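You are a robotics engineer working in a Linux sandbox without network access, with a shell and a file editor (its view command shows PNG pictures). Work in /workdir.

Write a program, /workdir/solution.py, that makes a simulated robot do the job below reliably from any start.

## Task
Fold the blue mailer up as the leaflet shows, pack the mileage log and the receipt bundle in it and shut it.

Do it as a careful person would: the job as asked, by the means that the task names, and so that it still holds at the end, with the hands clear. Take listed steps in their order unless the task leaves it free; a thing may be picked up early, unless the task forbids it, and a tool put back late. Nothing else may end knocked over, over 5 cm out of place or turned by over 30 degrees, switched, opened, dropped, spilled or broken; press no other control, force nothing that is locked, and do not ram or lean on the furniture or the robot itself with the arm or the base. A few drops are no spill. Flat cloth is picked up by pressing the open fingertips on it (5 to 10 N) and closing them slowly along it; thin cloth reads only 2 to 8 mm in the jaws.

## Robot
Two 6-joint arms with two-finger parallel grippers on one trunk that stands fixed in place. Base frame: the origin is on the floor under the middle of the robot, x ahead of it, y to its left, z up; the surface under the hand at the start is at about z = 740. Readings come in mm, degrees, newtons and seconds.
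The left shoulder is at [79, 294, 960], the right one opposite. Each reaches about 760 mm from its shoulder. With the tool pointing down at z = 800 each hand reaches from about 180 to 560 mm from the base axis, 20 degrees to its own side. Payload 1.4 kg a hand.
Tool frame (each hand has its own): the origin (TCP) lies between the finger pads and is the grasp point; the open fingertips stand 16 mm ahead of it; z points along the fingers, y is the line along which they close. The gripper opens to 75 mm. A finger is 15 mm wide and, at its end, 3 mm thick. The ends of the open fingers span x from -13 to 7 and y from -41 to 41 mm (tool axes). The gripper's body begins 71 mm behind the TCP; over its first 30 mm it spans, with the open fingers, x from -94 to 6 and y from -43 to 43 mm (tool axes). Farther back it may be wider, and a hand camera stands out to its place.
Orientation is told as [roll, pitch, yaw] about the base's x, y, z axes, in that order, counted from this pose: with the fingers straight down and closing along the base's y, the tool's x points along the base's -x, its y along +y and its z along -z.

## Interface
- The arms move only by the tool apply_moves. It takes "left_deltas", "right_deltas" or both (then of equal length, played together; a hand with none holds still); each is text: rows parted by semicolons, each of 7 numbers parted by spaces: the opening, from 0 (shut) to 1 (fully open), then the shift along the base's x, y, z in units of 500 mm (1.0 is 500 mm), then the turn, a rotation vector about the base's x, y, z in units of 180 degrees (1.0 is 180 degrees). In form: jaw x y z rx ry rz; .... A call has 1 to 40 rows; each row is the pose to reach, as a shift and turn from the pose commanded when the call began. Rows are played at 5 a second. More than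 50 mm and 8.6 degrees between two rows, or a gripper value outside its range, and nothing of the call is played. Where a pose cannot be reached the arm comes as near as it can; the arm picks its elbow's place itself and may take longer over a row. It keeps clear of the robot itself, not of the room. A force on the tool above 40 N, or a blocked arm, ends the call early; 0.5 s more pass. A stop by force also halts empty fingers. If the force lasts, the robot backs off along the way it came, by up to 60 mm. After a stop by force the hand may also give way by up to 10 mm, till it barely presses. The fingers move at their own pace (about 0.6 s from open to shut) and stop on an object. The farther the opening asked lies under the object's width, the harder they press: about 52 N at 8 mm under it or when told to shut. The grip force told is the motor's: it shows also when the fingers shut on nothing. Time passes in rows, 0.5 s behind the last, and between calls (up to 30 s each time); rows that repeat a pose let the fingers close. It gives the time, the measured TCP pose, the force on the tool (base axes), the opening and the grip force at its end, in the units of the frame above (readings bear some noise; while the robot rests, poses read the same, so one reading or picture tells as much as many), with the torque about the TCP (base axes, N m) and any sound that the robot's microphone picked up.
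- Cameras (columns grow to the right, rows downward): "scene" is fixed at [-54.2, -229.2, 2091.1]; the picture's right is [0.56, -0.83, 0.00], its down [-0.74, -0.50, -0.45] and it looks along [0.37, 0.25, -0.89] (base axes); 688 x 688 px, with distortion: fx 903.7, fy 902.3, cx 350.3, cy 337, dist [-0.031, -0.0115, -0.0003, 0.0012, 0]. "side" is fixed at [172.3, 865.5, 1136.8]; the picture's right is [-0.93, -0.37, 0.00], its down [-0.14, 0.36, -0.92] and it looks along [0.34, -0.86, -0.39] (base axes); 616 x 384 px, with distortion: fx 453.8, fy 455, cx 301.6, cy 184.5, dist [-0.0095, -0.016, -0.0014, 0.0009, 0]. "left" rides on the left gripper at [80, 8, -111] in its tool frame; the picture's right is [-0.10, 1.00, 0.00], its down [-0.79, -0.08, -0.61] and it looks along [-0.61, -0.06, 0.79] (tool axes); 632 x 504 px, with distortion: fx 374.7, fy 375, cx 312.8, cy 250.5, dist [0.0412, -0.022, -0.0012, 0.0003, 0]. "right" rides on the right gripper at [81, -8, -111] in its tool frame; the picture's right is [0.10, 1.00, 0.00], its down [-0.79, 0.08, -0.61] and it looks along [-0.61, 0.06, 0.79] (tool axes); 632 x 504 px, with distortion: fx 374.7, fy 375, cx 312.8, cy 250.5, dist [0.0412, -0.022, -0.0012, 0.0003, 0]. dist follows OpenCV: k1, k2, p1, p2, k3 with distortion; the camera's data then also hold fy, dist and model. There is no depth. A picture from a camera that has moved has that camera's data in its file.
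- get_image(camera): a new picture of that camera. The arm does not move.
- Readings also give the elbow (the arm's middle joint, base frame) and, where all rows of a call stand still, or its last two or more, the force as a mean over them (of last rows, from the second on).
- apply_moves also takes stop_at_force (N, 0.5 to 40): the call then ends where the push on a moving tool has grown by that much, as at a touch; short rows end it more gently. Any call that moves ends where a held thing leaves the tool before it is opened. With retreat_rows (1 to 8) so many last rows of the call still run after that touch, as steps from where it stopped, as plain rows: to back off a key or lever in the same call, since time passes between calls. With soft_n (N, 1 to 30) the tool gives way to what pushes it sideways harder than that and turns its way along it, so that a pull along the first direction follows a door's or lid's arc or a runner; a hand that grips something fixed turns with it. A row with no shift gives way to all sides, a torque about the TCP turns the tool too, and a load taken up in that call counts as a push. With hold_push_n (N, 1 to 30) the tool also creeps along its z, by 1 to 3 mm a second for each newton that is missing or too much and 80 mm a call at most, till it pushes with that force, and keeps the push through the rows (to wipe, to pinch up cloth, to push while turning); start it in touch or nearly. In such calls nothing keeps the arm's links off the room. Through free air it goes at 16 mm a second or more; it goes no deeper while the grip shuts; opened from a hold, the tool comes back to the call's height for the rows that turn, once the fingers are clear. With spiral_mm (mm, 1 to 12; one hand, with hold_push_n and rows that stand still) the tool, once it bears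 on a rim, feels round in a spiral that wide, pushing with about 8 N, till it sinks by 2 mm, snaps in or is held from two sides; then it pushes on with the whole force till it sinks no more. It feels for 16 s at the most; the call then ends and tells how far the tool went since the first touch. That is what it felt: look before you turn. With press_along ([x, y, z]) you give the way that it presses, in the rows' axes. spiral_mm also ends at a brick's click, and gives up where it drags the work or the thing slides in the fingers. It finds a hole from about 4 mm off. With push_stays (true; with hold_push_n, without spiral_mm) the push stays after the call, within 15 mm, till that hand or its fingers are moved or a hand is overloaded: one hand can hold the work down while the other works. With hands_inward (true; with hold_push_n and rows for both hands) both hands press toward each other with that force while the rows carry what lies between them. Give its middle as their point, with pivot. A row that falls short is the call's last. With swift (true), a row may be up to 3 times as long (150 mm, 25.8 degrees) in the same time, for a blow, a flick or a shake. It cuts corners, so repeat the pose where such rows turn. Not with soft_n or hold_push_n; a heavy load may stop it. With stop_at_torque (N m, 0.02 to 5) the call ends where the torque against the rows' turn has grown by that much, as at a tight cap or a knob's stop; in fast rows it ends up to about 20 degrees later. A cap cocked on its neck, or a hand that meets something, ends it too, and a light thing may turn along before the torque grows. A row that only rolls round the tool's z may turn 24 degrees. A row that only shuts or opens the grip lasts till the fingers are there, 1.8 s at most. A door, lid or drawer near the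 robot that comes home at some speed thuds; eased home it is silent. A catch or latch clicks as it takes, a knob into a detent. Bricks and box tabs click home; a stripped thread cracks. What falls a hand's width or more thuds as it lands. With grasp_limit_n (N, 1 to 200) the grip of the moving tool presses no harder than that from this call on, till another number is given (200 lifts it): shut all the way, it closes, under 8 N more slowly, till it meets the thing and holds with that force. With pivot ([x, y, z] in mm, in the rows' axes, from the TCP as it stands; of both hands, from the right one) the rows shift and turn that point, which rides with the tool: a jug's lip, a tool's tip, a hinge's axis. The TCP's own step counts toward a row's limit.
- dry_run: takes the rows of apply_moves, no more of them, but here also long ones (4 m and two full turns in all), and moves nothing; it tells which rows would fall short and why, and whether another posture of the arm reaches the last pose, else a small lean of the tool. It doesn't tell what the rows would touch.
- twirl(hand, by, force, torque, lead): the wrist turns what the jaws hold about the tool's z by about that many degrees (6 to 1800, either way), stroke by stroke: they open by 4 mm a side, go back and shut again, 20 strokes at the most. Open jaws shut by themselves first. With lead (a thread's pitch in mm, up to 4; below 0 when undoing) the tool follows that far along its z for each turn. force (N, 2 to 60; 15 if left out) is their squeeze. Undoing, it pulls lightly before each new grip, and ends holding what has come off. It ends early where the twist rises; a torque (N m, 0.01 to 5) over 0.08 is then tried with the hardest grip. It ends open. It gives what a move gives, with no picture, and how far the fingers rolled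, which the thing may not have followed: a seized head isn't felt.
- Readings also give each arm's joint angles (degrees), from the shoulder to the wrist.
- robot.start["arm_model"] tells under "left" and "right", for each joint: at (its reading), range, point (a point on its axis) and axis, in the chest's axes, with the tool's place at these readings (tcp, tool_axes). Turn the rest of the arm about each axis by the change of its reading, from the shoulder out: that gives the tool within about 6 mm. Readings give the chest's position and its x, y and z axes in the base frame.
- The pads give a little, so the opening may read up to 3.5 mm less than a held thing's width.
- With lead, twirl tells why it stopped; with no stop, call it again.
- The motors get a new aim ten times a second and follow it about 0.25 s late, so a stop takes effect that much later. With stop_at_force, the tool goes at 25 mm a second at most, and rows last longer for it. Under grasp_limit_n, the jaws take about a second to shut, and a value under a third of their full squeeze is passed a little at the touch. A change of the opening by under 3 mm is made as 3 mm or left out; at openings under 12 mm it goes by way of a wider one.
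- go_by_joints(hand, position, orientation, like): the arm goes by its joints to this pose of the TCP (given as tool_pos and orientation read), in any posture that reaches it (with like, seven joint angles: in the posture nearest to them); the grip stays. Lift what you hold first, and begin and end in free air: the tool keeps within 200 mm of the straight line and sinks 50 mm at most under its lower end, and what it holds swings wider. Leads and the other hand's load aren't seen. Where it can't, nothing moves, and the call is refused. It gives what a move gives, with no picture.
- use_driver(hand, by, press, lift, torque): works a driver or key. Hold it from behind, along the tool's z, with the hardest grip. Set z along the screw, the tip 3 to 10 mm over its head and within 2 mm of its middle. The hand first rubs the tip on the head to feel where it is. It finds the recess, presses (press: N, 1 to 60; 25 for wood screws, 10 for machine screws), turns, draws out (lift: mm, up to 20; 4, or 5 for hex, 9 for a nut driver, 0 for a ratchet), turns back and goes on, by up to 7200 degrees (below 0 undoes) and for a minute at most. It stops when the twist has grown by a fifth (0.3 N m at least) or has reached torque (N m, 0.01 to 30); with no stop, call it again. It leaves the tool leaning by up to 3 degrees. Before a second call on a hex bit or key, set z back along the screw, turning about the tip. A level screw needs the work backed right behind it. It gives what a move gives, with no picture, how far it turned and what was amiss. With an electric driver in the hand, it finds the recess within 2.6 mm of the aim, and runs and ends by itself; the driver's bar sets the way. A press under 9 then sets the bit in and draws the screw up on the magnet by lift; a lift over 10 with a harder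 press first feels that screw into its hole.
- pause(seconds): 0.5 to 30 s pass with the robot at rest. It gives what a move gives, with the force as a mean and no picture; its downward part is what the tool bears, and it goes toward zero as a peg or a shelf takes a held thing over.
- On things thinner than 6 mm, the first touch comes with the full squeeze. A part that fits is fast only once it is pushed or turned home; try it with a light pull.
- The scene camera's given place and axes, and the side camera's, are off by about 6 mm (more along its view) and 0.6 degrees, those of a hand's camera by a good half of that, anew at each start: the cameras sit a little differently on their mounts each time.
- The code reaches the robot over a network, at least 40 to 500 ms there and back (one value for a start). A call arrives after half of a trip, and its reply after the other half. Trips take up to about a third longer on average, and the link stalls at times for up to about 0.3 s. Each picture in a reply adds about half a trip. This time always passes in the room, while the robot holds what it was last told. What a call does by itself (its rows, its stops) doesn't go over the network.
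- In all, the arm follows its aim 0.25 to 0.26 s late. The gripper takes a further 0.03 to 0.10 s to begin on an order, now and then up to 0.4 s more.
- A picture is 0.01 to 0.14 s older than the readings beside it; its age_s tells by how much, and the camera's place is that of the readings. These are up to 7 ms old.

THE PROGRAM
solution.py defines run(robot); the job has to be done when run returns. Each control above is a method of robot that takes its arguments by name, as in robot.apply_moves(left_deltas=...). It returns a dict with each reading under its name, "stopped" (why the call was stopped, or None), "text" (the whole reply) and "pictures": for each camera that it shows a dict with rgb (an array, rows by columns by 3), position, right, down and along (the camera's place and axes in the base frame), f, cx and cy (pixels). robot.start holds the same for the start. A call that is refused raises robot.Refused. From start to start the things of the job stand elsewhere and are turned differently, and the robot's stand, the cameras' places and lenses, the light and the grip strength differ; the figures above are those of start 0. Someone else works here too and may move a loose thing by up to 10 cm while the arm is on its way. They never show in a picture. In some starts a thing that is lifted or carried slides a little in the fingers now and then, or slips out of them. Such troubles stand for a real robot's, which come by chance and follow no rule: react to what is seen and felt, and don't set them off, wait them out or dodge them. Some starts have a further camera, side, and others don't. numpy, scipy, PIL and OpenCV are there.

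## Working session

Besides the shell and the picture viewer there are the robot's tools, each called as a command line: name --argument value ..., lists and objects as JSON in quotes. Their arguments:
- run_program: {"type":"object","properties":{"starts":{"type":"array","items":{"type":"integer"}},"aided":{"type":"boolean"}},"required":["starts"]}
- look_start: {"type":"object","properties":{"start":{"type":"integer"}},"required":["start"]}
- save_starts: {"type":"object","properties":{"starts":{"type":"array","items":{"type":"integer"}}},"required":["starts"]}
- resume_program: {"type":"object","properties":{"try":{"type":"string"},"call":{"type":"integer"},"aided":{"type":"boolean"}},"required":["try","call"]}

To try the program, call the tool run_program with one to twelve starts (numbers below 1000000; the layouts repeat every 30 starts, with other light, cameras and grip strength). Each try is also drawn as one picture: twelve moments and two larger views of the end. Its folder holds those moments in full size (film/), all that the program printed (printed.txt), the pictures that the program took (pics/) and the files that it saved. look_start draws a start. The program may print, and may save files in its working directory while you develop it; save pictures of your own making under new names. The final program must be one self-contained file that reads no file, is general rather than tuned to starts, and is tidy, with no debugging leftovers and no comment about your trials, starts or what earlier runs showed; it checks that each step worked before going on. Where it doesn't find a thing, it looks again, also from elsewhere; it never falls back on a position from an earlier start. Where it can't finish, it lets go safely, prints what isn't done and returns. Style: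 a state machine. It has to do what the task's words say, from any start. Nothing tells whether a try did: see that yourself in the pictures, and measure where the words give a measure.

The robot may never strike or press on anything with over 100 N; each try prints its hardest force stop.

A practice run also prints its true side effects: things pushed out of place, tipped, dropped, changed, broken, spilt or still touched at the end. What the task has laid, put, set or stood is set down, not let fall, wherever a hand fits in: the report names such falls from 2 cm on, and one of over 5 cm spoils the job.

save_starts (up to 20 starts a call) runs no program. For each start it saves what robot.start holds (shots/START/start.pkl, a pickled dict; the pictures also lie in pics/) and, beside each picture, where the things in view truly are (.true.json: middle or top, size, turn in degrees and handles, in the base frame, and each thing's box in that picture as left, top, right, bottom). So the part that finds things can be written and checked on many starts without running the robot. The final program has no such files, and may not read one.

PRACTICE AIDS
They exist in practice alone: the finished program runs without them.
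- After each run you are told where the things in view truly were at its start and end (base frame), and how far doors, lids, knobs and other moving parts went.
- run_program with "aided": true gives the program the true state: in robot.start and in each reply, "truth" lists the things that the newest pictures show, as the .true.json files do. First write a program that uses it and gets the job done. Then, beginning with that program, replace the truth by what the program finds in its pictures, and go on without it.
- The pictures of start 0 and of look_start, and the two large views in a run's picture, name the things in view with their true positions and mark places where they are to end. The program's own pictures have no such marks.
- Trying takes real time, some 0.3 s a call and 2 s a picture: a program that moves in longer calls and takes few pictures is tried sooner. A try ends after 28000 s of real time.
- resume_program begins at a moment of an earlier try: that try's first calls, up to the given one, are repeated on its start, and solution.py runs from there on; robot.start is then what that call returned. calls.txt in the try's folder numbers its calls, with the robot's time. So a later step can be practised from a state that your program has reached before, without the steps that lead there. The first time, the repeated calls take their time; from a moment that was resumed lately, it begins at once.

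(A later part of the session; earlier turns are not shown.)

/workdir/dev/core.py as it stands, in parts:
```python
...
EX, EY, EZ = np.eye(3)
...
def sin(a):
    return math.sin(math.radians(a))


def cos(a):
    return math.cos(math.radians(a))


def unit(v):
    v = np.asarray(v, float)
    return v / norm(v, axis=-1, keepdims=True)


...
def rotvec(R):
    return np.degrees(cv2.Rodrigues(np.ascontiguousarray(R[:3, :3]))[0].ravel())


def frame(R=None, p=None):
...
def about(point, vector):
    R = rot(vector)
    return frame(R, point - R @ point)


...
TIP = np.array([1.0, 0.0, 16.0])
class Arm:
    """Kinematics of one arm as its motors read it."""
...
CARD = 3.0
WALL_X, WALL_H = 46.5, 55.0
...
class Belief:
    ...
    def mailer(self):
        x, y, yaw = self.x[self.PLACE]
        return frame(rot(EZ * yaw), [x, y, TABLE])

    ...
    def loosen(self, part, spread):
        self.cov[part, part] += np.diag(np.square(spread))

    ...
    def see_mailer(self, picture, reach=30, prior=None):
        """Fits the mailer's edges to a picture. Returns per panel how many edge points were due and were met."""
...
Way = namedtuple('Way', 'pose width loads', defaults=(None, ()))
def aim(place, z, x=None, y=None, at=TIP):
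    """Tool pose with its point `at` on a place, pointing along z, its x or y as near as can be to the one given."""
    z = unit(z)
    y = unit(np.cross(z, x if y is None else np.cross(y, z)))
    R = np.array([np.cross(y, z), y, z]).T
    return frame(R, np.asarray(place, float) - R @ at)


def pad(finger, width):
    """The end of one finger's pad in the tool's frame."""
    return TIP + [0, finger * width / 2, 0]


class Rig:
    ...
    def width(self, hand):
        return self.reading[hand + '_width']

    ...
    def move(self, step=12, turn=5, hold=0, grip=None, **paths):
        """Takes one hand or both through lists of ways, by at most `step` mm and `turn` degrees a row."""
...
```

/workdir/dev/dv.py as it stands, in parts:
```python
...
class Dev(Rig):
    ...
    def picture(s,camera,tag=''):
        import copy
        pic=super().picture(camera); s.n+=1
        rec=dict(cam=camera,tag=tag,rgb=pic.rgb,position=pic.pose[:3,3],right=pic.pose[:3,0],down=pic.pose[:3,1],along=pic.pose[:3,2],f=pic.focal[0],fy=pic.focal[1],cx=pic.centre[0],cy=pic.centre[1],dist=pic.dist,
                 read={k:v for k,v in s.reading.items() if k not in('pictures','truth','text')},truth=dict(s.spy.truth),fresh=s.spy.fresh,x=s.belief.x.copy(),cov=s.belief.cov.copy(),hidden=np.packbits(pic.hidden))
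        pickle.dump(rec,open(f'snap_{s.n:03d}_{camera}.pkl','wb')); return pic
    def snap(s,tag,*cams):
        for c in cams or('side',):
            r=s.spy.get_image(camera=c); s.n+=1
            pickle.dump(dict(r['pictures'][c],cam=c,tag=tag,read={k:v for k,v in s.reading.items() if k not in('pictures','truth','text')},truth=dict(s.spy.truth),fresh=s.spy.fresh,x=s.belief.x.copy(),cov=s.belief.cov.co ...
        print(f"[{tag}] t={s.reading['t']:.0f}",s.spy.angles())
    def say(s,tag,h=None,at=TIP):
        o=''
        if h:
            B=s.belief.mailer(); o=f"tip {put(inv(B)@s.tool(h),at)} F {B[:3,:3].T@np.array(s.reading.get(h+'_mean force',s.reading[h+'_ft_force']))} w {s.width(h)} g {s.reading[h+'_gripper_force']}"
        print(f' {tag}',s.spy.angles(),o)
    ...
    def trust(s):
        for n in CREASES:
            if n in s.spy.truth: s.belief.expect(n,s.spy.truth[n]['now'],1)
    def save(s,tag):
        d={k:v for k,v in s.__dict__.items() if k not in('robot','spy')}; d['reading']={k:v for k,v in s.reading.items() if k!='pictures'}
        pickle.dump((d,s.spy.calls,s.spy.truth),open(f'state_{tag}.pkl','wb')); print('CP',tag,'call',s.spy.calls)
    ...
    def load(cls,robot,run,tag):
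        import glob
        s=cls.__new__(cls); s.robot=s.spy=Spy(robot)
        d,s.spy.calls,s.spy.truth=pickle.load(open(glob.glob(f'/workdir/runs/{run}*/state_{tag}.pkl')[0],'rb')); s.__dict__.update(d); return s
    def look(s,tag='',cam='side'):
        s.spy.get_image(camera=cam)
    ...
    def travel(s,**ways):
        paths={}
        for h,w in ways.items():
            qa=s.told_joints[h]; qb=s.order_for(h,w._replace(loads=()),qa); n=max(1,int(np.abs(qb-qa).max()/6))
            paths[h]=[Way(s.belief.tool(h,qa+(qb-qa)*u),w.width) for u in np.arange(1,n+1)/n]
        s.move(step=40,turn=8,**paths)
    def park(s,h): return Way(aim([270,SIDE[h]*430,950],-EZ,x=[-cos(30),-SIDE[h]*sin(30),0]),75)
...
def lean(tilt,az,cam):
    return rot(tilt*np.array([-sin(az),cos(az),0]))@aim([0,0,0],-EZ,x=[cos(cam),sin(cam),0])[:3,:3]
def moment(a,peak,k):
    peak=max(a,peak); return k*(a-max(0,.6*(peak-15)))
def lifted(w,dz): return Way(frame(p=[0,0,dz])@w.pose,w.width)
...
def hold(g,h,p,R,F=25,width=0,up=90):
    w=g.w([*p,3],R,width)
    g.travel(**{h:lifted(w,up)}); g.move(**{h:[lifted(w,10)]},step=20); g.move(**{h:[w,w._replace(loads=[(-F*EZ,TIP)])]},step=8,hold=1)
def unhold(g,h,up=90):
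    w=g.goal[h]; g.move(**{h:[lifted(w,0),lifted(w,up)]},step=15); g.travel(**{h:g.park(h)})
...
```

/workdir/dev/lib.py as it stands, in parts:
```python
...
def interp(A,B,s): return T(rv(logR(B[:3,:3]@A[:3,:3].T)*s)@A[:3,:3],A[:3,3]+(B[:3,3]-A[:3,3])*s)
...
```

run_program --starts '[27,12]' --aided true

```text
start 27: the program ran to its end; ended at 176 s after 134 calls; force stops 0; side effects: none; picture: runs/029_start27/film.png
truly, at the start (base frame, mm): blue mailer middle [377.0, 93.0, 741.0], turned -98.0 degrees; mileage log middle [536.0, -284.0, 752.0], turned -127.0 degrees; blue mailer inside top [381.0, 93.0, 743.0], turned -98.0 degrees; receipt bundle middle [461.0, -219.0, 752.0], turned -136.0 degrees; blue mailer front wall middle [304.0, 103.0, 741.0], turned to 0.0 degrees (shut 90.0, open 0.0); blue mailer right front ear middle [292.0, 4.0, 741.0], turned to -0.0 degrees (shut 90.0, open 0.0); blue mailer right outer wall middle [362.0, -17.0, 741.0], turned to -0.0 degrees (shut 90.0, open 0.0); blue mailer left front ear middle [319.0, 202.0, 741.0], turned to -0.0 degrees (shut 90.0, open 0.0); blue mailer back wall middle [451.0, 83.0, 741.0], turned to -0.0 degrees (shut 90.0, open 0.0); blue mailer left outer wall middle [392.0, 203.0, 741.0], turned to -0.0 degrees (shut 90.0, open 0.0); blue mailer right wall top middle [358.0, -47.0, 741.0], turned to -0.0 degrees (shut 90.0, open 0.0); blue mailer right back ear middle [436.0, -15.0, 741.0], turned to 0.0 degrees (shut 90.0, open 0.0); blue mailer left wall top middle [396.0, 234.0, 741.0], turned to -0.0 degrees (shut 90.0, open 0.0); blue mailer right inner wall middle [354.0, -77.0, 741.0], turned to -0.0 degrees (shut 90.0, open 0.0); blue mailer left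 back ear middle [462.0, 183.0, 741.0], turned to 0.0 degrees (shut 90.0, open 0.0); blue mailer left inner wall middle [400.0, 264.0, 741.0], turned to -0.0 degrees (shut 90.0, open 0.0)
truly, at the end (base frame, mm): blue mailer middle [377.0, 93.0, 741.0], turned -98.0 degrees; mileage log middle [536.0, -284.0, 752.0], turned -127.0 degrees; blue mailer inside top [381.0, 93.0, 743.0], turned -98.0 degrees; receipt bundle middle [461.0, -219.0, 752.0], turned -136.0 degrees; blue mailer left wall top middle [396.0, 234.0, 741.0], turned to -0.0 degrees (shut 90.0, open 0.0); blue mailer left inner wall middle [400.0, 264.0, 741.0], turned to -0.0 degrees (shut 90.0, open 0.0); blue mailer left outer wall middle [392.0, 203.0, 741.0], turned to -0.0 degrees (shut 90.0, open 0.0); blue mailer left back ear middle [462.0, 183.0, 741.0], turned to 0.0 degrees (shut 90.0, open 0.0); records tray middle [499.0, -251.0, 745.0], turned -131.0 degrees; blue mailer left front ear middle [319.0, 202.0, 741.0], turned to -0.0 degrees (shut 90.0, open 0.0); blue mailer left lid wing middle [535.0, 165.0, 741.0], turned to 0.0 degrees (shut 90.0, open 0.0); blue mailer back wall middle [451.0, 83.0, 741.0], turned to -0.0 degrees (shut 90.0, open 0.0); blue mailer front wall middle [304.0, 103.0, 741.0], turned to 0.0 degrees (shut 90.0, open 0.0); blue mailer right inner wall middle [354.0, -77.0, 741.0], turned to -0.0 degrees (shut 90.0, open 0.0); blue mailer lid middle [522.0, 74.0, 741.0], turned to -0.0 degrees (shut 90.0, open 0.0); blue mailer right wall top middle [358.0, -47.0, 741.0], turned to -0.0 degrees (shut 90.0, open 0.0)
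truly, parts that move: blue mailer front wall turns from 90 (shut) to 0 (open) degrees: 0 at the start, 0 to 0 on the way, 0 at the end; blue mailer right front ear turns from 90 (shut) to 0 (open) degrees: -0 at the start, -0 to -0 on the way, -0 at the end; blue mailer right outer wall turns from 90 (shut) to 0 (open) degrees: -0 at the start, -0 to -0 on the way, -0 at the end; blue mailer left front ear turns from 90 (shut) to 0 (open) degrees: -0 at the start, -0 to -0 on the way, -0 at the end; blue mailer back wall turns from 90 (shut) to 0 (open) degrees: -0 at the start, -0 to -0 on the way, -0 at the end; blue mailer left outer wall turns from 90 (shut) to 0 (open) degrees: -0 at the start, -0 to -0 on the way, -0 at the end; blue mailer right wall top turns from 90 (shut) to 0 (open) degrees: -0 at the start, -0 to -0 on the way, -0 at the end; blue mailer right back ear turns from 90 (shut) to 0 (open) degrees: 0 at the start, 0 to 0 on the way, 0 at the end

start 12: the program ran to its end; ended at 225 s after 134 calls; force stops 0; side effects: none; picture: runs/029_start12/film.png
truly, at the start (base frame, mm): blue mailer middle [392.0, 59.0, 741.0], turned -96.0 degrees; mileage log middle [505.0, -246.0, 752.0], turned 102.0 degrees; blue mailer inside top [396.0, 59.0, 743.0], turned -96.0 degrees; receipt bundle middle [605.0, -232.0, 752.0], turned 93.0 degrees; blue mailer front wall middle [319.0, 67.0, 741.0], turned to 0.0 degrees (shut 90.0, open 0.0); blue mailer left front ear middle [331.0, 166.0, 741.0], turned to -0.0 degrees (shut 90.0, open 0.0); blue mailer left outer wall middle [405.0, 170.0, 741.0], turned to -0.0 degrees (shut 90.0, open 0.0); blue mailer left wall top middle [408.0, 200.0, 741.0], turned to -0.0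 degrees (shut 90.0, open 0.0); blue mailer right front ear middle [309.0, -32.0, 741.0], turned to -0.0 degrees (shut 90.0, open 0.0); blue mailer left inner wall middle [411.0, 230.0, 741.0], turned to -0.0 degrees (shut 90.0, open 0.0); blue mailer back wall middle [466.0, 51.0, 741.0], turned to -0.0 degrees (shut 90.0, open 0.0); blue mailer left back ear middle [475.0, 150.0, 741.0], turned to 0.0 degrees (shut 90.0, open 0.0); blue mailer right outer wall middle [380.0, -51.0, 741.0], turned to -0.0 degrees (shut 90.0, open 0.0); blue mailer right wall top middle [377.0, -82.0, 741.0], turned to -0.0 degrees (shut 90.0, open 0.0); blue mailer right back ear middle [453.0, -48.0, 741.0], turned to 0.0 degrees (shut 90.0, open 0.0); blue mailer right inner wall middle [373.0, -112.0, 741.0], turned to -0.0 degrees (shut 90.0, open 0.0)
truly, at the end (base frame, mm): blue mailer middle [392.0, 59.0, 741.0], turned -96.0 degrees; mileage log middle [505.0, -246.0, 752.0], turned 102.0 degrees; blue mailer inside top [396.0, 59.0, 743.0], turned -96.0 degrees; receipt bundle middle [605.0, -232.0, 752.0], turned 93.0 degrees; blue mailer left inner wall middle [411.0, 230.0, 741.0], turned to -0.0 degrees (shut 90.0, open 0.0); blue mailer left wall top middle [408.0, 200.0, 741.0], turned to -0.0 degrees (shut 90.0, open 0.0); blue mailer left outer wall middle [405.0, 170.0, 741.0], turned to -0.0 degrees (shut 90.0, open 0.0); blue mailer left back ear middle [475.0, 150.0, 741.0], turned to 0.0 degrees (shut 90.0, open 0.0); blue mailer left front ear middle [331.0, 166.0, 741.0], turned to -0.0 degrees (shut 90.0, open 0.0); blue mailer right inner wall middle [373.0, -112.0, 741.0], turned to -0.0 degrees (shut 90.0, open 0.0); blue mailer left lid wing middle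 [548.0, 134.0, 741.0], turned to 0.0 degrees (shut 90.0, open 0.0); records tray middle [555.0, -239.0, 745.0], turned 98.0 degrees; blue mailer right wall top middle [377.0, -82.0, 741.0], turned to -0.0 degrees (shut 90.0, open 0.0); blue mailer back wall middle [466.0, 51.0, 741.0], turned to -0.0 degrees (shut 90.0, open 0.0); blue mailer front wall middle [319.0, 67.0, 741.0], turned to 0.0 degrees (shut 90.0, open 0.0); blue mailer right outer wall middle [380.0, -51.0, 741.0], turned to -0.0 degrees (shut 90.0, open 0.0)
truly, parts that move: blue mailer front wall turns from 90 (shut) to 0 (open) degrees: 0 at the start, 0 to 0 on the way, 0 at the end; blue mailer left front ear turns from 90 (shut) to 0 (open) degrees: -0 at the start, -0 to -0 on the way, -0 at the end; blue mailer left outer wall turns from 90 (shut) to 0 (open) degrees: -0 at the start, -0 to -0 on the way, -0 at the end; blue mailer left wall top turns from 90 (shut) to 0 (open) degrees: -0 at the start, -0 to -0 on the way, -0 at the end; blue mailer right front ear turns from 90 (shut) to 0 (open) degrees: -0 at the start, -0 to -0 on the way, -0 at the end; blue mailer left inner wall turns from 90 (shut) to 0 (open) degrees: -0 at the start, -0 to -0 on the way, -0 at the end; blue mailer back wall turns from 90 (shut) to 0 (open) degrees: -0 at the start, -0 to -0 on the way, -0 at the end; blue mailer left back ear turns from 90 (shut) to 0 (open) degrees: 0 at the start, 0 to 0 on the way, 0 at the end
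```

```bash
cd /workdir/dev; cat > lagfit.py <<'E'
import pickle,numpy as np,glob
np.set_printoptions(precision=2,suppress=True,linewidth=200)
for f in sorted(glob.glob('/workdir/runs/029*/lag.pkl')):
    rec=pickle.load(open(f,'rb'))
    for h in('left','right'):
        B,T,A,P=[np.array([r[2][h][i] for r in rec]) for i in range(4)]; K=np.array([r[0] for r in rec]); I=np.array([r[1] for r in rec])
        print(f[-22:-8],h,'drift after call by hold',[np.abs(A-P)[I%3==k].mean().round(3) for k in range(3)])
        out=[]
        for j in range(6):
            e=(T-P)[:,j]; d=(T-B)[:,j]; big=np.abs(d)>1.0
            X=np.c_[np.sign(d),np.ones(len(d))]; c=np.linalg.lstsq(X[big],e[big],rcond=None)[0]
            r1=(e-X@c)[big].std()
            X2=np.c_[np.sign(d),np.eye(7)[K]]; c2=np.linalg.lstsq(X2[big],e[big],rcond=None)[0]
            pred=np.clip(d-c2[1:][K],-c2[0],c2[0])+c2[1:][K]
            out.append([c[0],c[1],r1,c2[0],(e-X2@c2)[big].std(),(e-pred)[~big].std(),c2[1:].std()])
        print(np.array(out).T)
E
python3 lagfit.py
```

```text
ns/029_start12 left drift after call by hold [np.float64(0.062), np.float64(0.027), np.float64(0.011)]
[[ 0.16  0.37  0.22  0.34  0.28  0.26]
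 [-0.05 -0.05  0.01 -0.08  0.   -0.04]
 [ 0.11  0.18  0.21  0.21  0.11  0.16]
 [ 0.15  0.36  0.19  0.32  0.28  0.26]
 [ 0.08  0.14  0.18  0.17  0.08  0.14]
 [ 0.09  0.12  0.18  0.18  0.13  0.21]
 [ 0.09  0.1   0.11  0.12  0.07  0.09]]
ns/029_start12 right drift after call by hold [np.float64(0.05), np.float64(0.019), np.float64(0.01)]
[[ 0.14  0.35  0.24  0.38  0.32  0.25]
 [-0.02  0.05 -0.1  -0.   -0.01 -0.03]
 [ 0.11  0.19  0.22  0.18  0.13  0.15]
 [ 0.14  0.34  0.23  0.37  0.33  0.25]
 [ 0.11  0.17  0.19  0.17  0.11  0.14]
 [ 0.09  0.14  0.24  0.17  0.12  0.15]
 [ 0.02  0.06  0.11  0.07  0.05  0.05]]
ns/029_start27 left drift after call by hold [np.float64(0.055), np.float64(0.017), np.float64(0.01)]
[[ 0.15  0.33  0.18  0.4   0.29  0.16]
 [-0.   -0.14  0.05 -0.04  0.05 -0.05]
 [ 0.12  0.22  0.32  0.23  0.1   0.2 ]
 [ 0.15  0.31  0.1   0.36  0.29  0.16]
 [ 0.09  0.15  0.21  0.17  0.09  0.17]
 [ 0.12  0.14  0.26  0.2   0.15  0.16]
 [ 0.1   0.16  0.26  0.17  0.05  0.1 ]]
ns/029_start27 right drift after call by hold [np.float64(0.046), np.float64(0.027), np.float64(0.016)]
[[ 0.16  0.4   0.33  0.39  0.26  0.18]
 [ 0.02 -0.01 -0.12  0.13 -0.03 -0.03]
 [ 0.16  0.24  0.33  0.3   0.14  0.24]
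 [ 0.16  0.39  0.33  0.39  0.27  0.2 ]
 [ 0.11  0.22  0.31  0.28  0.11  0.17]
 [ 0.14  0.15  0.29  0.26  0.12  0.24]
 [ 0.12  0.1   0.13  0.11  0.08  0.17]]
```

```bash
cd /workdir/dev; cat > lagfit2.py <<'E'
import pickle,numpy as np,glob
np.set_printoptions(precision=2,suppress=True,linewidth=200)
D=[];E=[];Q=[]
for f in sorted(glob.glob('/workdir/runs/029*/lag.pkl')):
    rec=pickle.load(open(f,'rb'))
    for h in('left','right'):
        B,T,A,P=[np.array([r[2][h][i] for r in rec]) for i in range(4)]; D.append(T-B); E.append(T-P); Q.append(P)
for lo,hi in((.3,.6),(.6,1),(1,1.6),(1.6,2.5),(2.5,4),(4,30)):
    d=np.vstack(D); e=np.vstack(E)*np.sign(d); m=(np.abs(d)>lo)&(np.abs(d)<hi)
    print(lo,hi,np.array([e[m[:,j],j].mean() for j in range(6)]),np.array([e[m[:,j],j].std() for j in range(6)]),m.sum(0))
# periodic part
lag=np.array([.15,.35,.24,.37,.29,.22])
for k in range(4):
    o=[]
    for j in range(6):
        m=np.abs(D[k][:,j])>.9; r=(E[k][:,j]-lag[j]*np.sign(D[k][:,j]))[m]; q=Q[k][m,j]; best=(9,0)
        for n in np.arange(2,400,.5):
            X=np.c_[np.sin(np.radians(q*n)),np.cos(np.radians(q*n)),q*0+1]; s=(r-X@np.linalg.lstsq(X,r,rcond=None)[0]).std()
            best=min(best,(s,n))
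        o.append(f'{r.std():.2f}->{best[0]:.2f}@{best[1]}')
    print(o)
# cross terms
d=np.vstack(D); r=np.vstack(E)-lag*np.clip(d/lag,-1,1); X=np.c_[np.clip(d,-2,2),np.ones(len(d))]
c=np.linalg.lstsq(X,r,rcond=None)[0]; print(c.T); print(r.std(0),(r-X@c).std(0)); print(np.corrcoef(r.T))
E
python3 lagfit2.py
```

```text
0.3 0.6 [0.15 0.26 0.14 0.19 0.22 0.13] [0.11 0.14 0.26 0.2  0.11 0.16] [31 33 28 28 42 45]
0.6 1 [0.19 0.29 0.11 0.28 0.27 0.2 ] [0.11 0.2  0.24 0.21 0.12 0.2 ] [28 39 30 32 40 31]
1 1.6 [0.14 0.38 0.25 0.31 0.29 0.18] [0.13 0.22 0.29 0.22 0.11 0.14] [47 39 45 32 40 33]
1.6 2.5 [0.2  0.34 0.24 0.36 0.28 0.24] [0.13 0.26 0.31 0.23 0.13 0.15] [30 29 28 40 39 40]
2.5 4 [0.17 0.35 0.2  0.4  0.31 0.18] [0.09 0.21 0.28 0.24 0.14 0.21] [26 46 26 43 21 26]
4 30 [0.1  0.39 0.24 0.42 0.24 0.24] [0.18 0.2  0.29 0.28 0.07 0.26] [19 36 74 52 12 35]
['0.11->0.07@42.5', '0.17->0.15@141.0', '0.22->0.19@33.0', '0.22->0.20@250.0', '0.10->0.08@38.0', '0.16->0.12@22.5']
['0.11->0.10@304.5', '0.19->0.17@215.0', '0.22->0.20@184.0', '0.19->0.15@277.5', '0.13->0.11@339.0', '0.16->0.13@360.5']
['0.12->0.10@260.5', '0.22->0.19@2.0', '0.32->0.25@69.5', '0.23->0.21@219.0', '0.10->0.09@231.0', '0.20->0.17@329.5']
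['0.17->0.15@37.5', '0.24->0.20@218.0', '0.34->0.31@222.0', '0.31->0.27@200.0', '0.14->0.12@191.5', '0.24->0.20@394.0']
[[ 0.01 -0.01 -0.03 -0.02 -0.   -0.01 -0.02]
 [-0.02 -0.   -0.    0.01 -0.    0.02 -0.02]
 [ 0.01 -0.03 -0.04 -0.03  0.01 -0.02 -0.04]
 [-0.01  0.02 -0.01 -0.01  0.   -0.    0.02]
 [ 0.02 -0.   -0.   -0.01 -0.01 -0.03  0.  ]
 [ 0.01  0.   -0.   -0.02  0.01 -0.02 -0.04]]
[0.13 0.2  0.28 0.24 0.12 0.19] [0.12 0.2  0.27 0.24 0.12 0.18]
[[ 1.   -0.07  0.05 -0.14  0.38  0.57]
 [-0.07  1.   -0.71  0.38 -0.15 -0.16]
 [ 0.05 -0.71  1.   -0.69  0.09  0.14]
 [-0.14  0.38 -0.69  1.   -0.08 -0.24]
 [ 0.38 -0.15  0.09 -0.08  1.    0.26]
 [ 0.57 -0.16  0.14 -0.24  0.26  1.  ]]
```

```bash
cd /workdir/dev; cat > lagfit3.py <<'E'
from core import *
import pickle,glob
np.set_printoptions(precision=1,suppress=True,linewidth=200)
lag=np.array([.15,.35,.24,.37,.29,.22])
S=pickle.load(open('/workdir/shots/27/start.pkl','rb')); chest=np.array(S['chest position']).round()
rec=pickle.load(open('/workdir/runs/029_start27/lag.pkl','rb'))
h='left'; a=Arm(S['arm_model'][h],chest)
R=[]
for k,i,r in rec:
    B,T,A,P=r[h]; d=T-B; pred=T-np.clip(d,-lag,lag); f=a.forward
    e=f(P)[:3,3]-f(pred)[:3,3]; o=rotvec(f(P)[:3,:3]@f(pred)[:3,:3].T); R.append(np.r_[e,o,f(P)[:3,3]-f(T)[:3,3]])
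    if k<3: print(k,i,'move',f(T)[:3,3]-f(B)[:3,3],'raw',f(P)[:3,3]-f(T)[:3,3],'res',e,o)
print(np.std(R,0),np.mean(R,0))
E
python3 lagfit3.py
```

```text
0 0 move [ -1.8 -23.7  -9.2] raw [-2.   1.9  0.5] res [-2.8  0.2 -1.7] [-0.2  0.4  0.2]
0 1 move [-1.9  9.9 19.4] raw [ 2.3 -0.1 -3.8] res [ 0.6 -0.4 -2. ] [0.  0.  0.1]
0 2 move [-8.8 14.5  0.3] raw [ 0.9 -0.5 -1.1] res [1.1 1.1 0.5] [ 0.1 -0.4 -0. ]
0 3 move [16.9 -8.7 -4.7] raw [-1.3  2.5  0.2] res [ 0.9  1.2 -1. ] [-0.  -0.1  0.1]
0 4 move [ 0.2  7.8 -8.5] raw [ 0.1 -1.5  1. ] res [ 0.4  0.2 -1.7] [0.1 0.1 0.1]
0 5 move [-7.4 -2.5  5.9] raw [ 0.1 -0.6 -2.4] res [ 0.5 -0.9 -1.9] [ 0.   0.2 -0.1]
0 6 move [ 1.  -1.7 -2.5] raw [-0.4  0.8  1.8] res [ 1.  -0.1  0.1] [ 0.1 -0.2  0.1]
0 7 move [ 4.   0.8 -0.6] raw [1.2 0.7 0.1] res [ 0.9  0.5 -0.5] [-0.  -0.  -0.1]
0 8 move [-14.9  -8.6   8.1] raw [ 1.7  1.9 -3. ] res [ 0.   0.1 -1.1] [-0.   0.  -0.1]
1 0 move [16.   5.8 27.1] raw [-0.1 -1.8 -1.9] res [-0.  -0.2  1. ] [ 0.  -0.3  0.2]
1 1 move [ -7.4  -3.3 -33.7] raw [0.4 0.8 1. ] res [-0.   0.2 -1.8] [-0.1  0.   0. ]
1 2 move [ 1.8 -4.8 23.8] raw [ 0.9  0.7 -2.3] res [1.1 0.5 0.7] [0.1 0.  0.3]
1 3 move [-13.4   4.8 -13.9] raw [ 0.1 -0.8  0.4] res [-0.3 -0.6 -2.5] [-0.1  0.2 -0.1]
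1 4 move [ 8.7 -9.2 -1.6] raw [-1.3  1.5  1.1] res [ 0.9 -0.4  0.1] [-0.   0.1  0. ]
1 5 move [-6.2  6.1 -1. ] raw [-1.6 -1.8 -1.5] res [-0.6 -0.  -0.9] [0.3 0.3 0.2]
1 6 move [ 4.8 -0.   1.1] raw [-2.7 -1.1 -1.7] res [ 0.5 -1.1 -0.8] [-0.  -0.1 -0.2]
1 7 move [-0.9  4.9  3.7] raw [ 1.  -0.6 -2. ] res [ 0.9 -0.5  0.4] [-0.  -0.2  0.1]
1 8 move [-1.1 12.5 17. ] raw [ 1.7 -0.8 -1.2] res [ 1.3 -0.7  1. ] [-0.2 -0.1 -0.1]
2 0 move [-28.4 -23.8 -19.8] raw [-2.2 -0.9 -0.6] res [-1.7 -1.2 -0. ] [-0.3 -0.   0.3]
2 1 move [38.6 21.1  6.6] raw [-0.  -2.   0.3] res [ 0.  -0.1 -0.5] [0.2 0.  0. ]
2 2 move [-19.8  10.8  14.3] raw [ 2.7 -0.5 -1.4] res [ 0.3  0.4 -0.3] [ 0.1 -0.2  0. ]
2 3 move [17.  -1.1  5. ] raw [-0.7  0.2  0.6] res [-1.2  0.4 -0.1] [-0.   0.1 -0.1]
2 4 move [-5.5  5.  -8.4] raw [-2.  -0.1  1.5] res [-2.5  0.1 -1.2] [-0.1  0.1 -0.1]
2 5 move [  1.4 -10.9  -4.4] raw [-2.9  1.6  0. ] res [-4.   0.5 -2.7] [-0.   0.5  0.2]
2 6 move [-1.1  0.1  4.2] raw [-2.3  0.3 -0.5] res [-2.7  0.1  0.2] [ 0.1 -0.  -0.3]
2 7 move [ 6.1  0.3 -1.2] raw [-2.3 -0.8 -0.6] res [-0.5 -0.4 -1.5] [-0.1 -0.   0. ]
2 8 move [-4.  -7.8  1.2] raw [ 0.2  0.9 -0.2] res [-0.9  0.2 -0.8] [-0.   0.1  0. ]
[1.2 0.6 1.  0.1 0.2 0.1 1.4 1.2 1.4] [-0.1 -0.1 -0.4 -0.   0.1  0.  -0.3 -0.1 -0.3]
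```

```bash
cd /workdir/dev; grep -h "pry(" ../runs/02[3-6]*/*.py 2>/dev/null | head; ls ../runs/026_start27 | head -30; cat ../runs/026_start27/log.txt | cut -c1-170 | tail -22
cat > exp.py <<'E'
from dv import *
def run(robot):
    g=Dev.load(robot,'020','cal'); b=g.belief
    R=lean(0,0,180); 
    hold(g,'left',(0,0),R,20,width=75); g.look(); g.say('hold','left')
    w=g.goal['left']; c=b.mailer()[:3,3]
    g.move(left=[w._replace(pose=frame(p=[0,50,0])@w.pose)],hold=1); g.look(); g.say('drag','left')
    g.move(left=[w._replace(pose=frame(p=[0,50,0])@about(c,[0,0,25])@w.pose)],hold=1); g.look(); g.say('turn','left')
    g.move(left=[w._replace(pose=frame(p=[-20,60,0])@about(c,[0,0,15])@w.pose)],hold=1); g.look(); g.say('both','left')
    unhold(g,'left'); g.look(); g.say('end')
    b.x[b.PLACE]+=[-20,60,15]; b.loosen(b.PLACE,[15,15,8]); pic=g.picture('scene'); print(b.see_mailer(pic,15)[1].sum(),b.x[b.PLACE])
    g.save('a')
E
```

```text
calls.txt
film
film.png
log.txt
pics
printed.txt
snap_008_left.pkl
snap_009_left.pkl
snap_010_left.pkl
snap_011_left.pkl
snap_012_left.pkl
snap_013_left.pkl
snap_014_left.pkl
snap_015_left.pkl
snap_016_left.pkl
snap_017_left.pkl
snap_018_left.pkl
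snap_019_left.pkl
snap_020_left.pkl
snap_021_side.pkl
snap_022_left.pkl
snap_023_side.pkl
snap_024_left.pkl
snap_025_side.pkl
snap_026_left.pkl
snap_027_side.pkl
solution.py
state_A.pkl
state_pried.pkl
state_top.pkl
[up] t=97 box [377.0, 95.0] -8 tilt 0 fw=10 liw=6
[end] t=100 box [377.0, 96.0] -8 tilt 0 fw=10 liw=6
 squeezed 13 box [377.0, 96.0] -8 tilt 0 fw=10 liw=6 tip [68.1 84.9 -3.7] F [-1.3 -0.3 29. ] w 61.3 g 8.1
 top box [379.0, 96.0] -8 tilt 0 fw=10 liw=6 tip [35.8 86.3 -0.4] F [ 1.8 -2.1 18.4] w 0.0 g 1.4
[up] t=113 box [379.0, 96.0] -8 tilt 0 fw=10 liw=6
[end] t=117 box [374.0, 98.0] -7 tilt 0 fw=10 liw=6
CP pried call 62
 hold box [374.0, 98.0] -7 tilt 0 fw=10 liw=6 tip [-24.5  23.7   2. ] F [-0.7 -1.2 26. ] w 44.0 g 0.0
[under] t=144 box [374.0, 98.0] -7 tilt 0 fw=10 liw=6
 in box [374.0, 98.0] -7 tilt 0 fw=10 liw=6 tip [106.4  95.4   2.9] F [2.2 6.6 0.1] w 0.0 g 38.5
 15 box [374.0, 98.0] -8 tilt 0 fw=10 liw=6 tip [103.7  69.5  18.1] F [ 4.5  1.6 -1.9] w 0.0 g 38.1
 30 box [374.0, 98.0] -8 tilt 0 fw=10 liw=6 tip [98.1 67.  34.8] F [ 1.6  0.7 -0.6] w 0.0 g 38.3
[] t=150 box [374.0, 98.0] -8 tilt 0 fw=10 liw=6
 45 box [374.0, 98.0] -8 tilt 0 fw=10 liw=6 tip [88.5 66.1 48. ] F [ 4.   1.  -1.4] w 0.0 g 38.7
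 60 box [374.0, 98.0] -8 tilt 0 fw=10 liw=6 tip [71.3 64.9 57.6] F [ 3.5  1.  -1.2] w 0.0 g 38.6
 75 box [374.0, 98.0] -8 tilt 0 fw=10 liw=6 tip [53.4 64.3 63.2] F [ 3.3  1.1 -1.3] w 0.0 g 37.7
 90 box [374.0, 98.0] -8 tilt 0 fw=10 liw=6 tip [33.  65.9 64. ] F [ 2.6  1.1 -1.2] w 0.0 g 38.1
[] t=157 box [374.0, 98.0] -8 tilt 0 fw=10 liw=6
 105 box [374.0, 98.0] -8 tilt 0 fw=10 liw=6 tip [11.7 68.3 58.6] F [ 2.3  0.9 -0.8] w 0.0 g 38.4
CP top call 85
[end] t=163 box [374.0, 98.0] -8 tilt 0 fw=10 liw=6
CP A call 88
```

resume_program --try "020_start27" --call 25 --aided true

```text
start 27: the program ran to its end; ended at 65 s after 14 calls; force stops 0; side effects: none; picture: runs/030_start27/film.png
truly, at the start (base frame, mm): blue mailer middle [377.0, 93.0, 741.0], turned -98.0 degrees; mileage log middle [536.0, -284.0, 752.0], turned -127.0 degrees; blue mailer inside top [381.0, 93.0, 743.0], turned -98.0 degrees; receipt bundle middle [461.0, -219.0, 752.0], turned -136.0 degrees; blue mailer front wall middle [304.0, 103.0, 741.0], turned to 0.0 degrees (shut 90.0, open 0.0); blue mailer right front ear middle [292.0, 4.0, 741.0], turned to -0.0 degrees (shut 90.0, open 0.0); blue mailer right outer wall middle [362.0, -17.0, 741.0], turned to -0.0 degrees (shut 90.0, open 0.0); blue mailer left front ear middle [319.0, 202.0, 741.0], turned to -0.0 degrees (shut 90.0, open 0.0); blue mailer back wall middle [451.0, 83.0, 741.0], turned to -0.0 degrees (shut 90.0, open 0.0); blue mailer left outer wall middle [392.0, 203.0, 741.0], turned to -0.0 degrees (shut 90.0, open 0.0); blue mailer right wall top middle [358.0, -47.0, 741.0], turned to -0.0 degrees (shut 90.0, open 0.0); blue mailer right back ear middle [436.0, -15.0, 741.0], turned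 to 0.0 degrees (shut 90.0, open 0.0); blue mailer left wall top middle [396.0, 234.0, 741.0], turned to -0.0 degrees (shut 90.0, open 0.0); blue mailer right inner wall middle [354.0, -77.0, 741.0], turned to -0.0 degrees (shut 90.0, open 0.0); blue mailer left back ear middle [462.0, 183.0, 741.0], turned to 0.0 degrees (shut 90.0, open 0.0); blue mailer left inner wall middle [400.0, 264.0, 741.0], turned to -0.0 degrees (shut 90.0, open 0.0)
truly, at the end (base frame, mm): blue mailer middle [375.0, 120.0, 742.0], turned -98.0 degrees; mileage log middle [536.0, -284.0, 752.0], turned -127.0 degrees; blue mailer inside top [379.0, 119.0, 743.0], turned -98.0 degrees; receipt bundle middle [461.0, -219.0, 752.0], turned -136.0 degrees; blue mailer left inner wall middle [400.0, 290.0, 742.0], turned to -0.0 degrees (shut 90.0, open 0.0); blue mailer left front ear middle [318.0, 229.0, 742.0], turned to 0.0 degrees (shut 90.0, open 0.0); blue mailer left wall top middle [396.0, 260.0, 742.0], turned to -0.0 degrees (shut 90.0, open 0.0); blue mailer left outer wall middle [391.0, 230.0, 742.0], turned to 0.0 degrees (shut 90.0, open 0.0); blue mailer left back ear middle [461.0, 208.0, 742.0], turned to 0.0 degrees (shut 90.0, open 0.0); records tray middle [499.0, -251.0, 745.0], turned -131.0 degrees; blue mailer front wall middle [303.0, 130.0, 742.0], turned to 0.1 degrees (shut 90.0, open 0.0); blue mailer left lid wing middle [533.0, 190.0, 742.0], turned to 0.0 degrees (shut 90.0, open 0.0); blue mailer back wall middle [449.0, 109.0, 742.0], turned to 0.0 degrees (shut 90.0, open 0.0)
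truly, parts that move: blue mailer front wall turns from 90 (shut) to 0 (open) degrees: 0 at the start, 0 to 0.1 on the way, 0.1 at the end; blue mailer right front ear turns from 90 (shut) to 0 (open) degrees: -0 at the start, -0 to -0 on the way, 0 at the end; blue mailer right outer wall turns from 90 (shut) to 0 (open) degrees: -0 at the start, -0 to 0.1 on the way, 0.1 at the end; blue mailer left front ear turns from 90 (shut) to 0 (open) degrees: -0 at the start, -0 to -0 on the way, 0 at the end; blue mailer back wall turns from 90 (shut) to 0 (open) degrees: -0 at the start, -0 to -0 on the way, 0 at the end; blue mailer left outer wall turns from 90 (shut) to 0 (open) degrees: -0 at the start, -0 to -0 on the way, 0 at the end; blue mailer right wall top turns from 90 (shut) to 0 (open) degrees: -0 at the start, -0 to -0 on the way, -0 at the end; blue mailer right back ear turns from 90 (shut) to 0 (open) degrees: 0 at the start, 0 to 0 on the way, 0 at the end
```

```bash
/workdir/lg
```

```text
/workdir/runs/030_start27
 hold box [377.0, 93.0] -8 tilt 0  tip [-1.3 -1.5  1.4] F [-0.2 -1.7 18.5] w 74.8 g 0.0
 drag box [380.0, 104.0] -8 tilt 0  tip [ 0.5 14.   5.2] F [-0.1 -8.1 18.2] w 74.0 g 0.1
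 turn box [380.0, 111.0] -8 tilt 0  tip [13.5 26.9  3.7] F [ 3.3 -5.9 17.6] w 74.2 g 0.0
 both box [379.0, 114.0] -8 tilt 0  tip [ 5.2 28.7  5.8] F [ 3.4 -5.8 17.2] w 74.2 g 0.0
 end box [375.0, 120.0] -8 tilt 0  
323 [367.2 119.4  -7.5]
CP a call 39
```

```bash
cd /workdir/dev; cat >> dv.py <<'E'

def sweep_front(g,h='left',Y=55,top=150,N=5,k=5.5,a0=10):
    b=g.belief; hinge=np.array([-WALL_X,Y,1.5]); out=-EX; R=lean(14,180,90)
    def way(a,r,N=0,T=0,off=3.5):
        d=out*cos(a)+EZ*sin(a); n=EZ*cos(a)-out*sin(a)
        return g.w(hinge+r*d-off*n,R,0,loads=[(-N*d+T*n,TIP)])
    w=g.w([-WALL_X-68,Y,0],R,0); g.travel(**{h:lifted(w,80)}); g.move(**{h:[lifted(w,20)]},hold=1)
    b.loosen(b.PLACE,[1.5,1.5,.5]); b.see_mailer(g.picture(h))
    g.move(**{h:[w,w._replace(loads=[(-3*EZ,TIP)]),g.w([-WALL_X-55,Y,0],R,0,loads=[(-2*EZ+N*EX,TIP)])]},step=7,hold=1); g.look(); g.say('bite',h)
    for A in ([10,15,20,25,30],[35,40,50,60],[70,80,90],[100,110,120],list(range(130,top+1,10))):
        g.move(**{h:[way(a,np.interp(a,[10,60,120],[54,46,44]),N*np.interp(a,[30,60],[1,0]),moment(a,0,k)/50*min(1,(a-a0)/20)) for a in A]},step=8); g.look(); g.say(A[-1],h)
    g.snap('top','side')
    g.move(**{h:[way(a,46) for a in (130,110,90,70)]+[lifted(way(65,50),60)]},step=15); g.snap('end','side'); g.trust()
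E
cat > exp.py <<'E'
from dv import *
def run(robot):
    g=Dev.load(robot,'026','pried'); b=g.belief
    g.travel(left=g.park('left'))
    hold(g,'right',(20,-40),lean(38,270,180),25); g.say('hold','right')
    sweep_front(g)
    unhold(g,'right')
    g.save('a')
E
python3 fake.py
```

```text
hold  R [ 20. -40.   3.] q[ 33.  58. 102.  16.  76.  45.]: b=-0f
bite  L [-101.5   55.     0. ] q[ 47.  19. 145.  -4. 102. -51.]: fw=-3f  R [ 20. -40.   3.] q[ 33.  58. 102.  16.  76.  45.]: b=-0f
30  L [-92.2  55.   23.9] q[ 46.  14. 142.   3. 102. -53.]:   R [ 20. -40.   3.] q[ 33.  58. 102.  16.  76.  45.]: b=-0f
60  L [-72.5  55.   39.6] q[ 43.  13. 137.  10. 101. -55.]:   R [ 20. -40.   3.] q[ 33.  58. 102.  16.  76.  45.]: b=-0f
90  L [-50.   55.   46.5] q[ 41.  15. 132.  11. 100. -58.]:   R [ 20. -40.   3.] q[ 33.  58. 102.  16.  76.  45.]: b=-0f
120  L [-27.5  55.   41.4] q[ 38.  19. 128.  11.  99. -61.]:   R [ 20. -40.   3.] q[ 33.  58. 102.  16.  76.  45.]: b=-0f
150  L [-10.1  55.   26.5] q[ 37.  25. 126.  11.  97. -62.]:   R [ 20. -40.   3.] q[ 33.  58. 102.  16.  76.  45.]: b=-0f
top  L [-10.1  55.   26.5] q[ 37.  25. 126.  11.  97. -62.]:   R [ 20. -40.   3.] q[ 33.  58. 102.  16.  76.  45.]: b=-0f
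end  L [-70.8  55.  105.3] q[ 44.   2. 131.  32.  98. -55.]:   R [ 20. -40.   3.] q[ 33.  58. 102.  16.  76.  45.]: b=-0f
```

resume_program --try "026_start27" --call 62 --aided true

```text
start 27: the program ran to its end; ended at 168 s after 24 calls; force stops 0; side effects: none; picture: runs/031_start27/film.png
truly, at the start (base frame, mm): blue mailer middle [377.0, 93.0, 741.0], turned -98.0 degrees; mileage log middle [536.0, -284.0, 752.0], turned -127.0 degrees; blue mailer inside top [381.0, 93.0, 743.0], turned -98.0 degrees; receipt bundle middle [461.0, -219.0, 752.0], turned -136.0 degrees; blue mailer front wall middle [304.0, 103.0, 741.0], turned to 0.0 degrees (shut 90.0, open 0.0); blue mailer right front ear middle [292.0, 4.0, 741.0], turned to -0.0 degrees (shut 90.0, open 0.0); blue mailer right outer wall middle [362.0, -17.0, 741.0], turned to -0.0 degrees (shut 90.0, open 0.0); blue mailer left front ear middle [319.0, 202.0, 741.0], turned to -0.0 degrees (shut 90.0, open 0.0); blue mailer back wall middle [451.0, 83.0, 741.0], turned to -0.0 degrees (shut 90.0, open 0.0); blue mailer left outer wall middle [392.0, 203.0, 741.0], turned to -0.0 degrees (shut 90.0, open 0.0); blue mailer right wall top middle [358.0, -47.0, 741.0], turned to -0.0 degrees (shut 90.0, open 0.0); blue mailer right back ear middle [436.0, -15.0, 741.0], turned to 0.0 degrees (shut 90.0, open 0.0); blue mailer left wall top middle [396.0, 234.0, 741.0], turned to -0.0 degrees (shut 90.0, open 0.0); blue mailer right inner wall middle [354.0, -77.0, 741.0], turned to -0.0 degrees (shut 90.0, open 0.0); blue mailer left back ear middle [462.0, 183.0, 741.0], turned to 0.0 degrees (shut 90.0, open 0.0); blue mailer left inner wall middle [400.0,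 264.0, 741.0], turned to -0.0 degrees (shut 90.0, open 0.0)
truly, at the end (base frame, mm): blue mailer middle [381.0, 100.0, 742.0], turned -101.0 degrees; mileage log middle [536.0, -284.0, 752.0], turned -127.0 degrees; blue mailer inside top [385.0, 99.0, 743.0], turned -101.0 degrees; receipt bundle middle [461.0, -219.0, 752.0], turned -136.0 degrees; blue mailer front wall middle [310.0, 114.0, 747.0], turned to 11.3 degrees (shut 90.0, open 0.0); blue mailer left front ear middle [331.0, 212.0, 747.0], turned to 0.0 degrees (shut 90.0, open 0.0); blue mailer left outer wall middle [403.0, 209.0, 742.0], turned to 0.0 degrees (shut 90.0, open 0.0); blue mailer left wall top middle [409.0, 239.0, 742.0], turned to 0.2 degrees (shut 90.0, open 0.0); blue mailer right front ear middle [291.0, 16.0, 747.0], turned to 0.0 degrees (shut 90.0, open 0.0); blue mailer left inner wall middle [415.0, 268.0, 744.0], turned to 5.8 degrees (shut 90.0, open 0.0); blue mailer back wall middle [454.0, 85.0, 742.0], turned to 0.0 degrees (shut 90.0, open 0.0); blue mailer left back ear middle [472.0, 183.0, 742.0], turned to 0.1 degrees (shut 90.0, open 0.0); blue mailer right outer wall middle [359.0, -9.0, 742.0], turned to 0.0 degrees (shut 90.0, open 0.0); blue mailer right wall top middle [353.0, -39.0, 742.0], turned to 0.6 degrees (shut 90.0, open 0.0); blue mailer right back ear middle [433.0, -12.0, 742.0], turned to 0.1 degrees (shut 90.0, open 0.0); blue mailer right inner wall middle [347.0, -68.0, 745.0], turned to 6.3 degrees (shut 90.0, open 0.0)
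truly, parts that move: blue mailer front wall turns from 90 (shut) to 0 (open) degrees: 0 at the start, 0 to 25.5 on the way, 11.3 at the end; blue mailer right front ear turns from 90 (shut) to 0 (open) degrees: -0 at the start, -0 to -0 on the way, 0 at the end; blue mailer right outer wall turns from 90 (shut) to 0 (open) degrees: -0 at the start, -0.1 to 0.1 on the way, 0 at the end; blue mailer left front ear turns from 90 (shut) to 0 (open) degrees: -0 at the start, -0 to -0 on the way, 0 at the end; blue mailer back wall turns from 90 (shut) to 0 (open) degrees: -0 at the start, -0 to -0 on the way, 0 at the end; blue mailer left outer wall turns from 90 (shut) to 0 (open) degrees: -0 at the start, -0.1 to 0.1 on the way, 0 at the end; blue mailer right wall top turns from 90 (shut) to 0 (open) degrees: -0 at the start, -0 to 12.3 on the way, 0.6 at the end; blue mailer right back ear turns from 90 (shut) to 0 (open) degrees: 0 at the start, 0 to 0.1 on the way, 0.1 at the end
```

```bash
/workdir/lg
```

```text
/workdir/runs/031_start27
 hold box [374.0, 98.0] -7 tilt 0 fw=10 riw=6 tip [ 15.5 -48.8  -3.6] F [-1.2 -2.2 26.8] w 0.0 g 40.5
 bite box [375.0, 98.0] -7 tilt 0 fw=8 riw=6 tip [-100.4   54.     3.8] F [-8.2 -1.4  4.2] w 0.0 g 41.5
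 30 box [377.0, 99.0] -9 tilt 0 fw=26 riw=6 tip [-92.2  56.3  21.3] F [-4.3  1.  -5. ] w 0.0 g 41.4
 60 box [381.0, 99.0] -11 tilt 0 fw=11 riw=6 tip [-54.9  48.6  44.5] F [ 1.3 -0.1 -1.2] w 0.0 g 41.8
 90 box [381.0, 99.0] -11 tilt 0 fw=11 riw=6 tip [-16.2  42.5  61.6] F [-2.1  2.   0.1] w 0.0 g 41.4
 120 box [381.0, 100.0] -11 tilt 0 fw=11 riw=6 tip [-0.1 47.  50.8] F [-1.6  1.1  1.1] w 0.0 g 42.0
 150 box [381.0, 100.0] -11 tilt 0 fw=11 riw=6 tip [-2.1 49.5 24. ] F [-1.6  1.2  1.5] w 0.0 g 41.8
[top] t=155 box [381.0, 100.0] -11 tilt 0 fw=11 riw=6
[end] t=159 box [381.0, 100.0] -11 tilt 0 fw=11 riw=6
CP a call 86
```

```bash
cd /workdir/dev; cat >> dv.py <<'E'

def straddle(g,hinge,out,cam,inside,roll,w,press=22,T=0,under=0):
    """inner fingertip on the card `inside` mm from the crease, tool rolled inward, opening w"""
    B=g.belief.mailer(); hinge=np.array([*hinge,CARD]); out=np.array([*out,0.]); cam=np.array([*cam,0.])
    d=out*cos(roll)+EZ*sin(roll); z=-unit(EZ-d*d[2]); f=-np.sign(np.cross(z,cam)@d)
    return Way(B@aim(hinge-inside*out,z,x=cam,at=pad(f,w)),max(0,w-under),[(B[:3,:3]@[0,0,-press],pad(f,w)),(B[:3,:3]@(EZ*cos(roll)-out*sin(roll))*T,pad(-f,w))])
def ratchet(g,h,hinge,out,cam,n=3,top=38,inside=6,lim=13):
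    b=g.belief; S=lambda *a,**k:straddle(g,hinge,out,cam,inside,*a,**k)
    w0=S(-2,72,0); g.travel(**{h:lifted(w0,80)}); g.move(**{h:[lifted(w0,25)]},hold=1)
    b.loosen(b.PLACE,[4,4,2]); b.see_mailer(g.picture(h)); w0=S(-2,72,0)
    g.move(**{h:[w0,S(-2,72)]},step=8,hold=1)
    for i in range(n):
        g.move(**{h:[S(-2,60,under=99)]},grip=lim,hold=6); w=g.width(h); g.look(); g.say('squeezed',h)
        if w<20: break
        g.move(**{h:[S(r,w,T=2.5*min(1,r/14),under=99) for r in np.arange(3,top+1,5)]},turn=8.4,grip=18); g.look(); g.say('top',h)
        g.move(**{h:[S(top*.6,w+8),S(-2,70)]},turn=6,grip=200); g.look(); g.say('back',h)
    g.move(**{h:[S(-2,70,0),lifted(S(-2,70,0),70)]}); g.look(); g.say('end',h); g.trust()
E
cat > exp.py <<'E'
from dv import *
def run(robot):
    g=Dev.load(robot,'031','a'); b=g.belief
    g.travel(left=g.park('left')); b.loosen(b.PLACE,[10,10,5]); b.see_mailer(g.picture('scene'),10)
    ratchet(g,'left',(-WALL_X,45),(-1,0),(0,1),n=2); g.save('a')
    ratchet(g,'left',(-WALL_X,45),(-1,0),(0,1),n=3); g.save('b')
E
python3 fake.py | tail -3
```

```text
top  L [-62.2  45.   19.9] q[ 31.  61.  81.  59.  76. -73.]: 
back  L [-75.5  45.    1.8] q[ 42.  31. 132.  23.  84. -54.]: b=0f
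end  L [-75.5  45.   71.8] q[ 42.  14. 125.  36.  92. -55.]: 
```

resume_program --try "031_start27" --call 86 --aided true

```text
start 27: the program ran to its end; ended at 220 s after 29 calls; force stops 1, the hardest at 40 N; side effects: records box front is still touched; picture: runs/032_start27/film.png
truly, at the start (base frame, mm): blue mailer middle [377.0, 93.0, 741.0], turned -98.0 degrees; mileage log middle [536.0, -284.0, 752.0], turned -127.0 degrees; blue mailer inside top [381.0, 93.0, 743.0], turned -98.0 degrees; receipt bundle middle [461.0, -219.0, 752.0], turned -136.0 degrees; blue mailer front wall middle [304.0, 103.0, 741.0], turned to 0.0 degrees (shut 90.0, open 0.0); blue mailer right front ear middle [292.0, 4.0, 741.0], turned to -0.0 degrees (shut 90.0, open 0.0); blue mailer right outer wall middle [362.0, -17.0, 741.0], turned to -0.0 degrees (shut 90.0, open 0.0); blue mailer left front ear middle [319.0, 202.0, 741.0], turned to -0.0 degrees (shut 90.0, open 0.0); blue mailer back wall middle [451.0, 83.0, 741.0], turned to -0.0 degrees (shut 90.0, open 0.0); blue mailer left outer wall middle [392.0, 203.0, 741.0], turned to -0.0 degrees (shut 90.0, open 0.0); blue mailer right wall top middle [358.0, -47.0, 741.0], turned to -0.0 degrees (shut 90.0, open 0.0); blue mailer right back ear middle [436.0, -15.0, 741.0], turned to 0.0 degrees (shut 90.0, open 0.0); blue mailer left wall top middle [396.0, 234.0, 741.0], turned to -0.0 degrees (shut 90.0, open 0.0); blue mailer right inner wall middle [354.0, -77.0, 741.0], turned to -0.0 degrees (shut 90.0, open 0.0); blue mailer left back ear middle [462.0, 183.0, 741.0], turned to 0.0 degrees (shut 90.0, open 0.0); blue mailer left inner wall middle [400.0, 264.0, 741.0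], turned to -0.0 degrees (shut 90.0, open 0.0)
truly, at the end (base frame, mm): blue mailer middle [383.0, 98.0, 741.0], turned -101.0 degrees; mileage log middle [536.0, -284.0, 752.0], turned -127.0 degrees; blue mailer inside top [387.0, 97.0, 743.0], turned -101.0 degrees; receipt bundle middle [461.0, -219.0, 752.0], turned -136.0 degrees; blue mailer front wall middle [314.0, 112.0, 755.0], turned to 30.0 degrees (shut 90.0, open 0.0); blue mailer left front ear middle [335.0, 210.0, 754.0], turned to 0.0 degrees (shut 90.0, open 0.0); blue mailer left outer wall middle [405.0, 207.0, 742.0], turned to 0.4 degrees (shut 90.0, open 0.0); blue mailer left wall top middle [411.0, 237.0, 742.0], turned to 0.2 degrees (shut 90.0, open 0.0); blue mailer right front ear middle [295.0, 14.0, 754.0], turned to 0.0 degrees (shut 90.0, open 0.0); blue mailer left inner wall middle [417.0, 266.0, 745.0], turned to 5.8 degrees (shut 90.0, open 0.0); blue mailer back wall middle [456.0, 83.0, 742.0], turned to 0.0 degrees (shut 90.0, open 0.0); blue mailer left back ear middle [474.0, 182.0, 742.0], turned to 0.1 degrees (shut 90.0, open 0.0); blue mailer right outer wall middle [361.0, -11.0, 742.0], turned to 0.7 degrees (shut 90.0, open 0.0); blue mailer right wall top middle [355.0, -41.0, 742.0], turned to 0.5 degrees (shut 90.0, open 0.0); blue mailer right back ear middle [434.0, -14.0, 742.0], turned to 0.1 degrees (shut 90.0, open 0.0); blue mailer lid middle [526.0, 69.0, 742.0], turned to -0.0 degrees (shut 90.0, open 0.0)
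truly, parts that move: blue mailer front wall turns from 90 (shut) to 0 (open) degrees: 0 at the start, 0 to 60.8 on the way, 30 at the end; blue mailer right front ear turns from 90 (shut) to 0 (open) degrees: -0 at the start, -0 to -0 on the way, 0 at the end; blue mailer right outer wall turns from 90 (shut) to 0 (open) degrees: -0 at the start, -0 to 0.8 on the way, 0.7 at the end; blue mailer left front ear turns from 90 (shut) to 0 (open) degrees: -0 at the start, -0 to -0 on the way, 0 at the end; blue mailer back wall turns from 90 (shut) to 0 (open) degrees: -0 at the start, -0.2 to -0 on the way, 0 at the end; blue mailer left outer wall turns from 90 (shut) to 0 (open) degrees: -0 at the start, -0 to 0.9 on the way, 0.4 at the end; blue mailer right wall top turns from 90 (shut) to 0 (open) degrees: -0 at the start, -0 to 0.6 on the way, 0.5 at the end; blue mailer right back ear turns from 90 (shut) to 0 (open) degrees: 0 at the start, 0 to 0.1 on the way, 0.1 at the end
```

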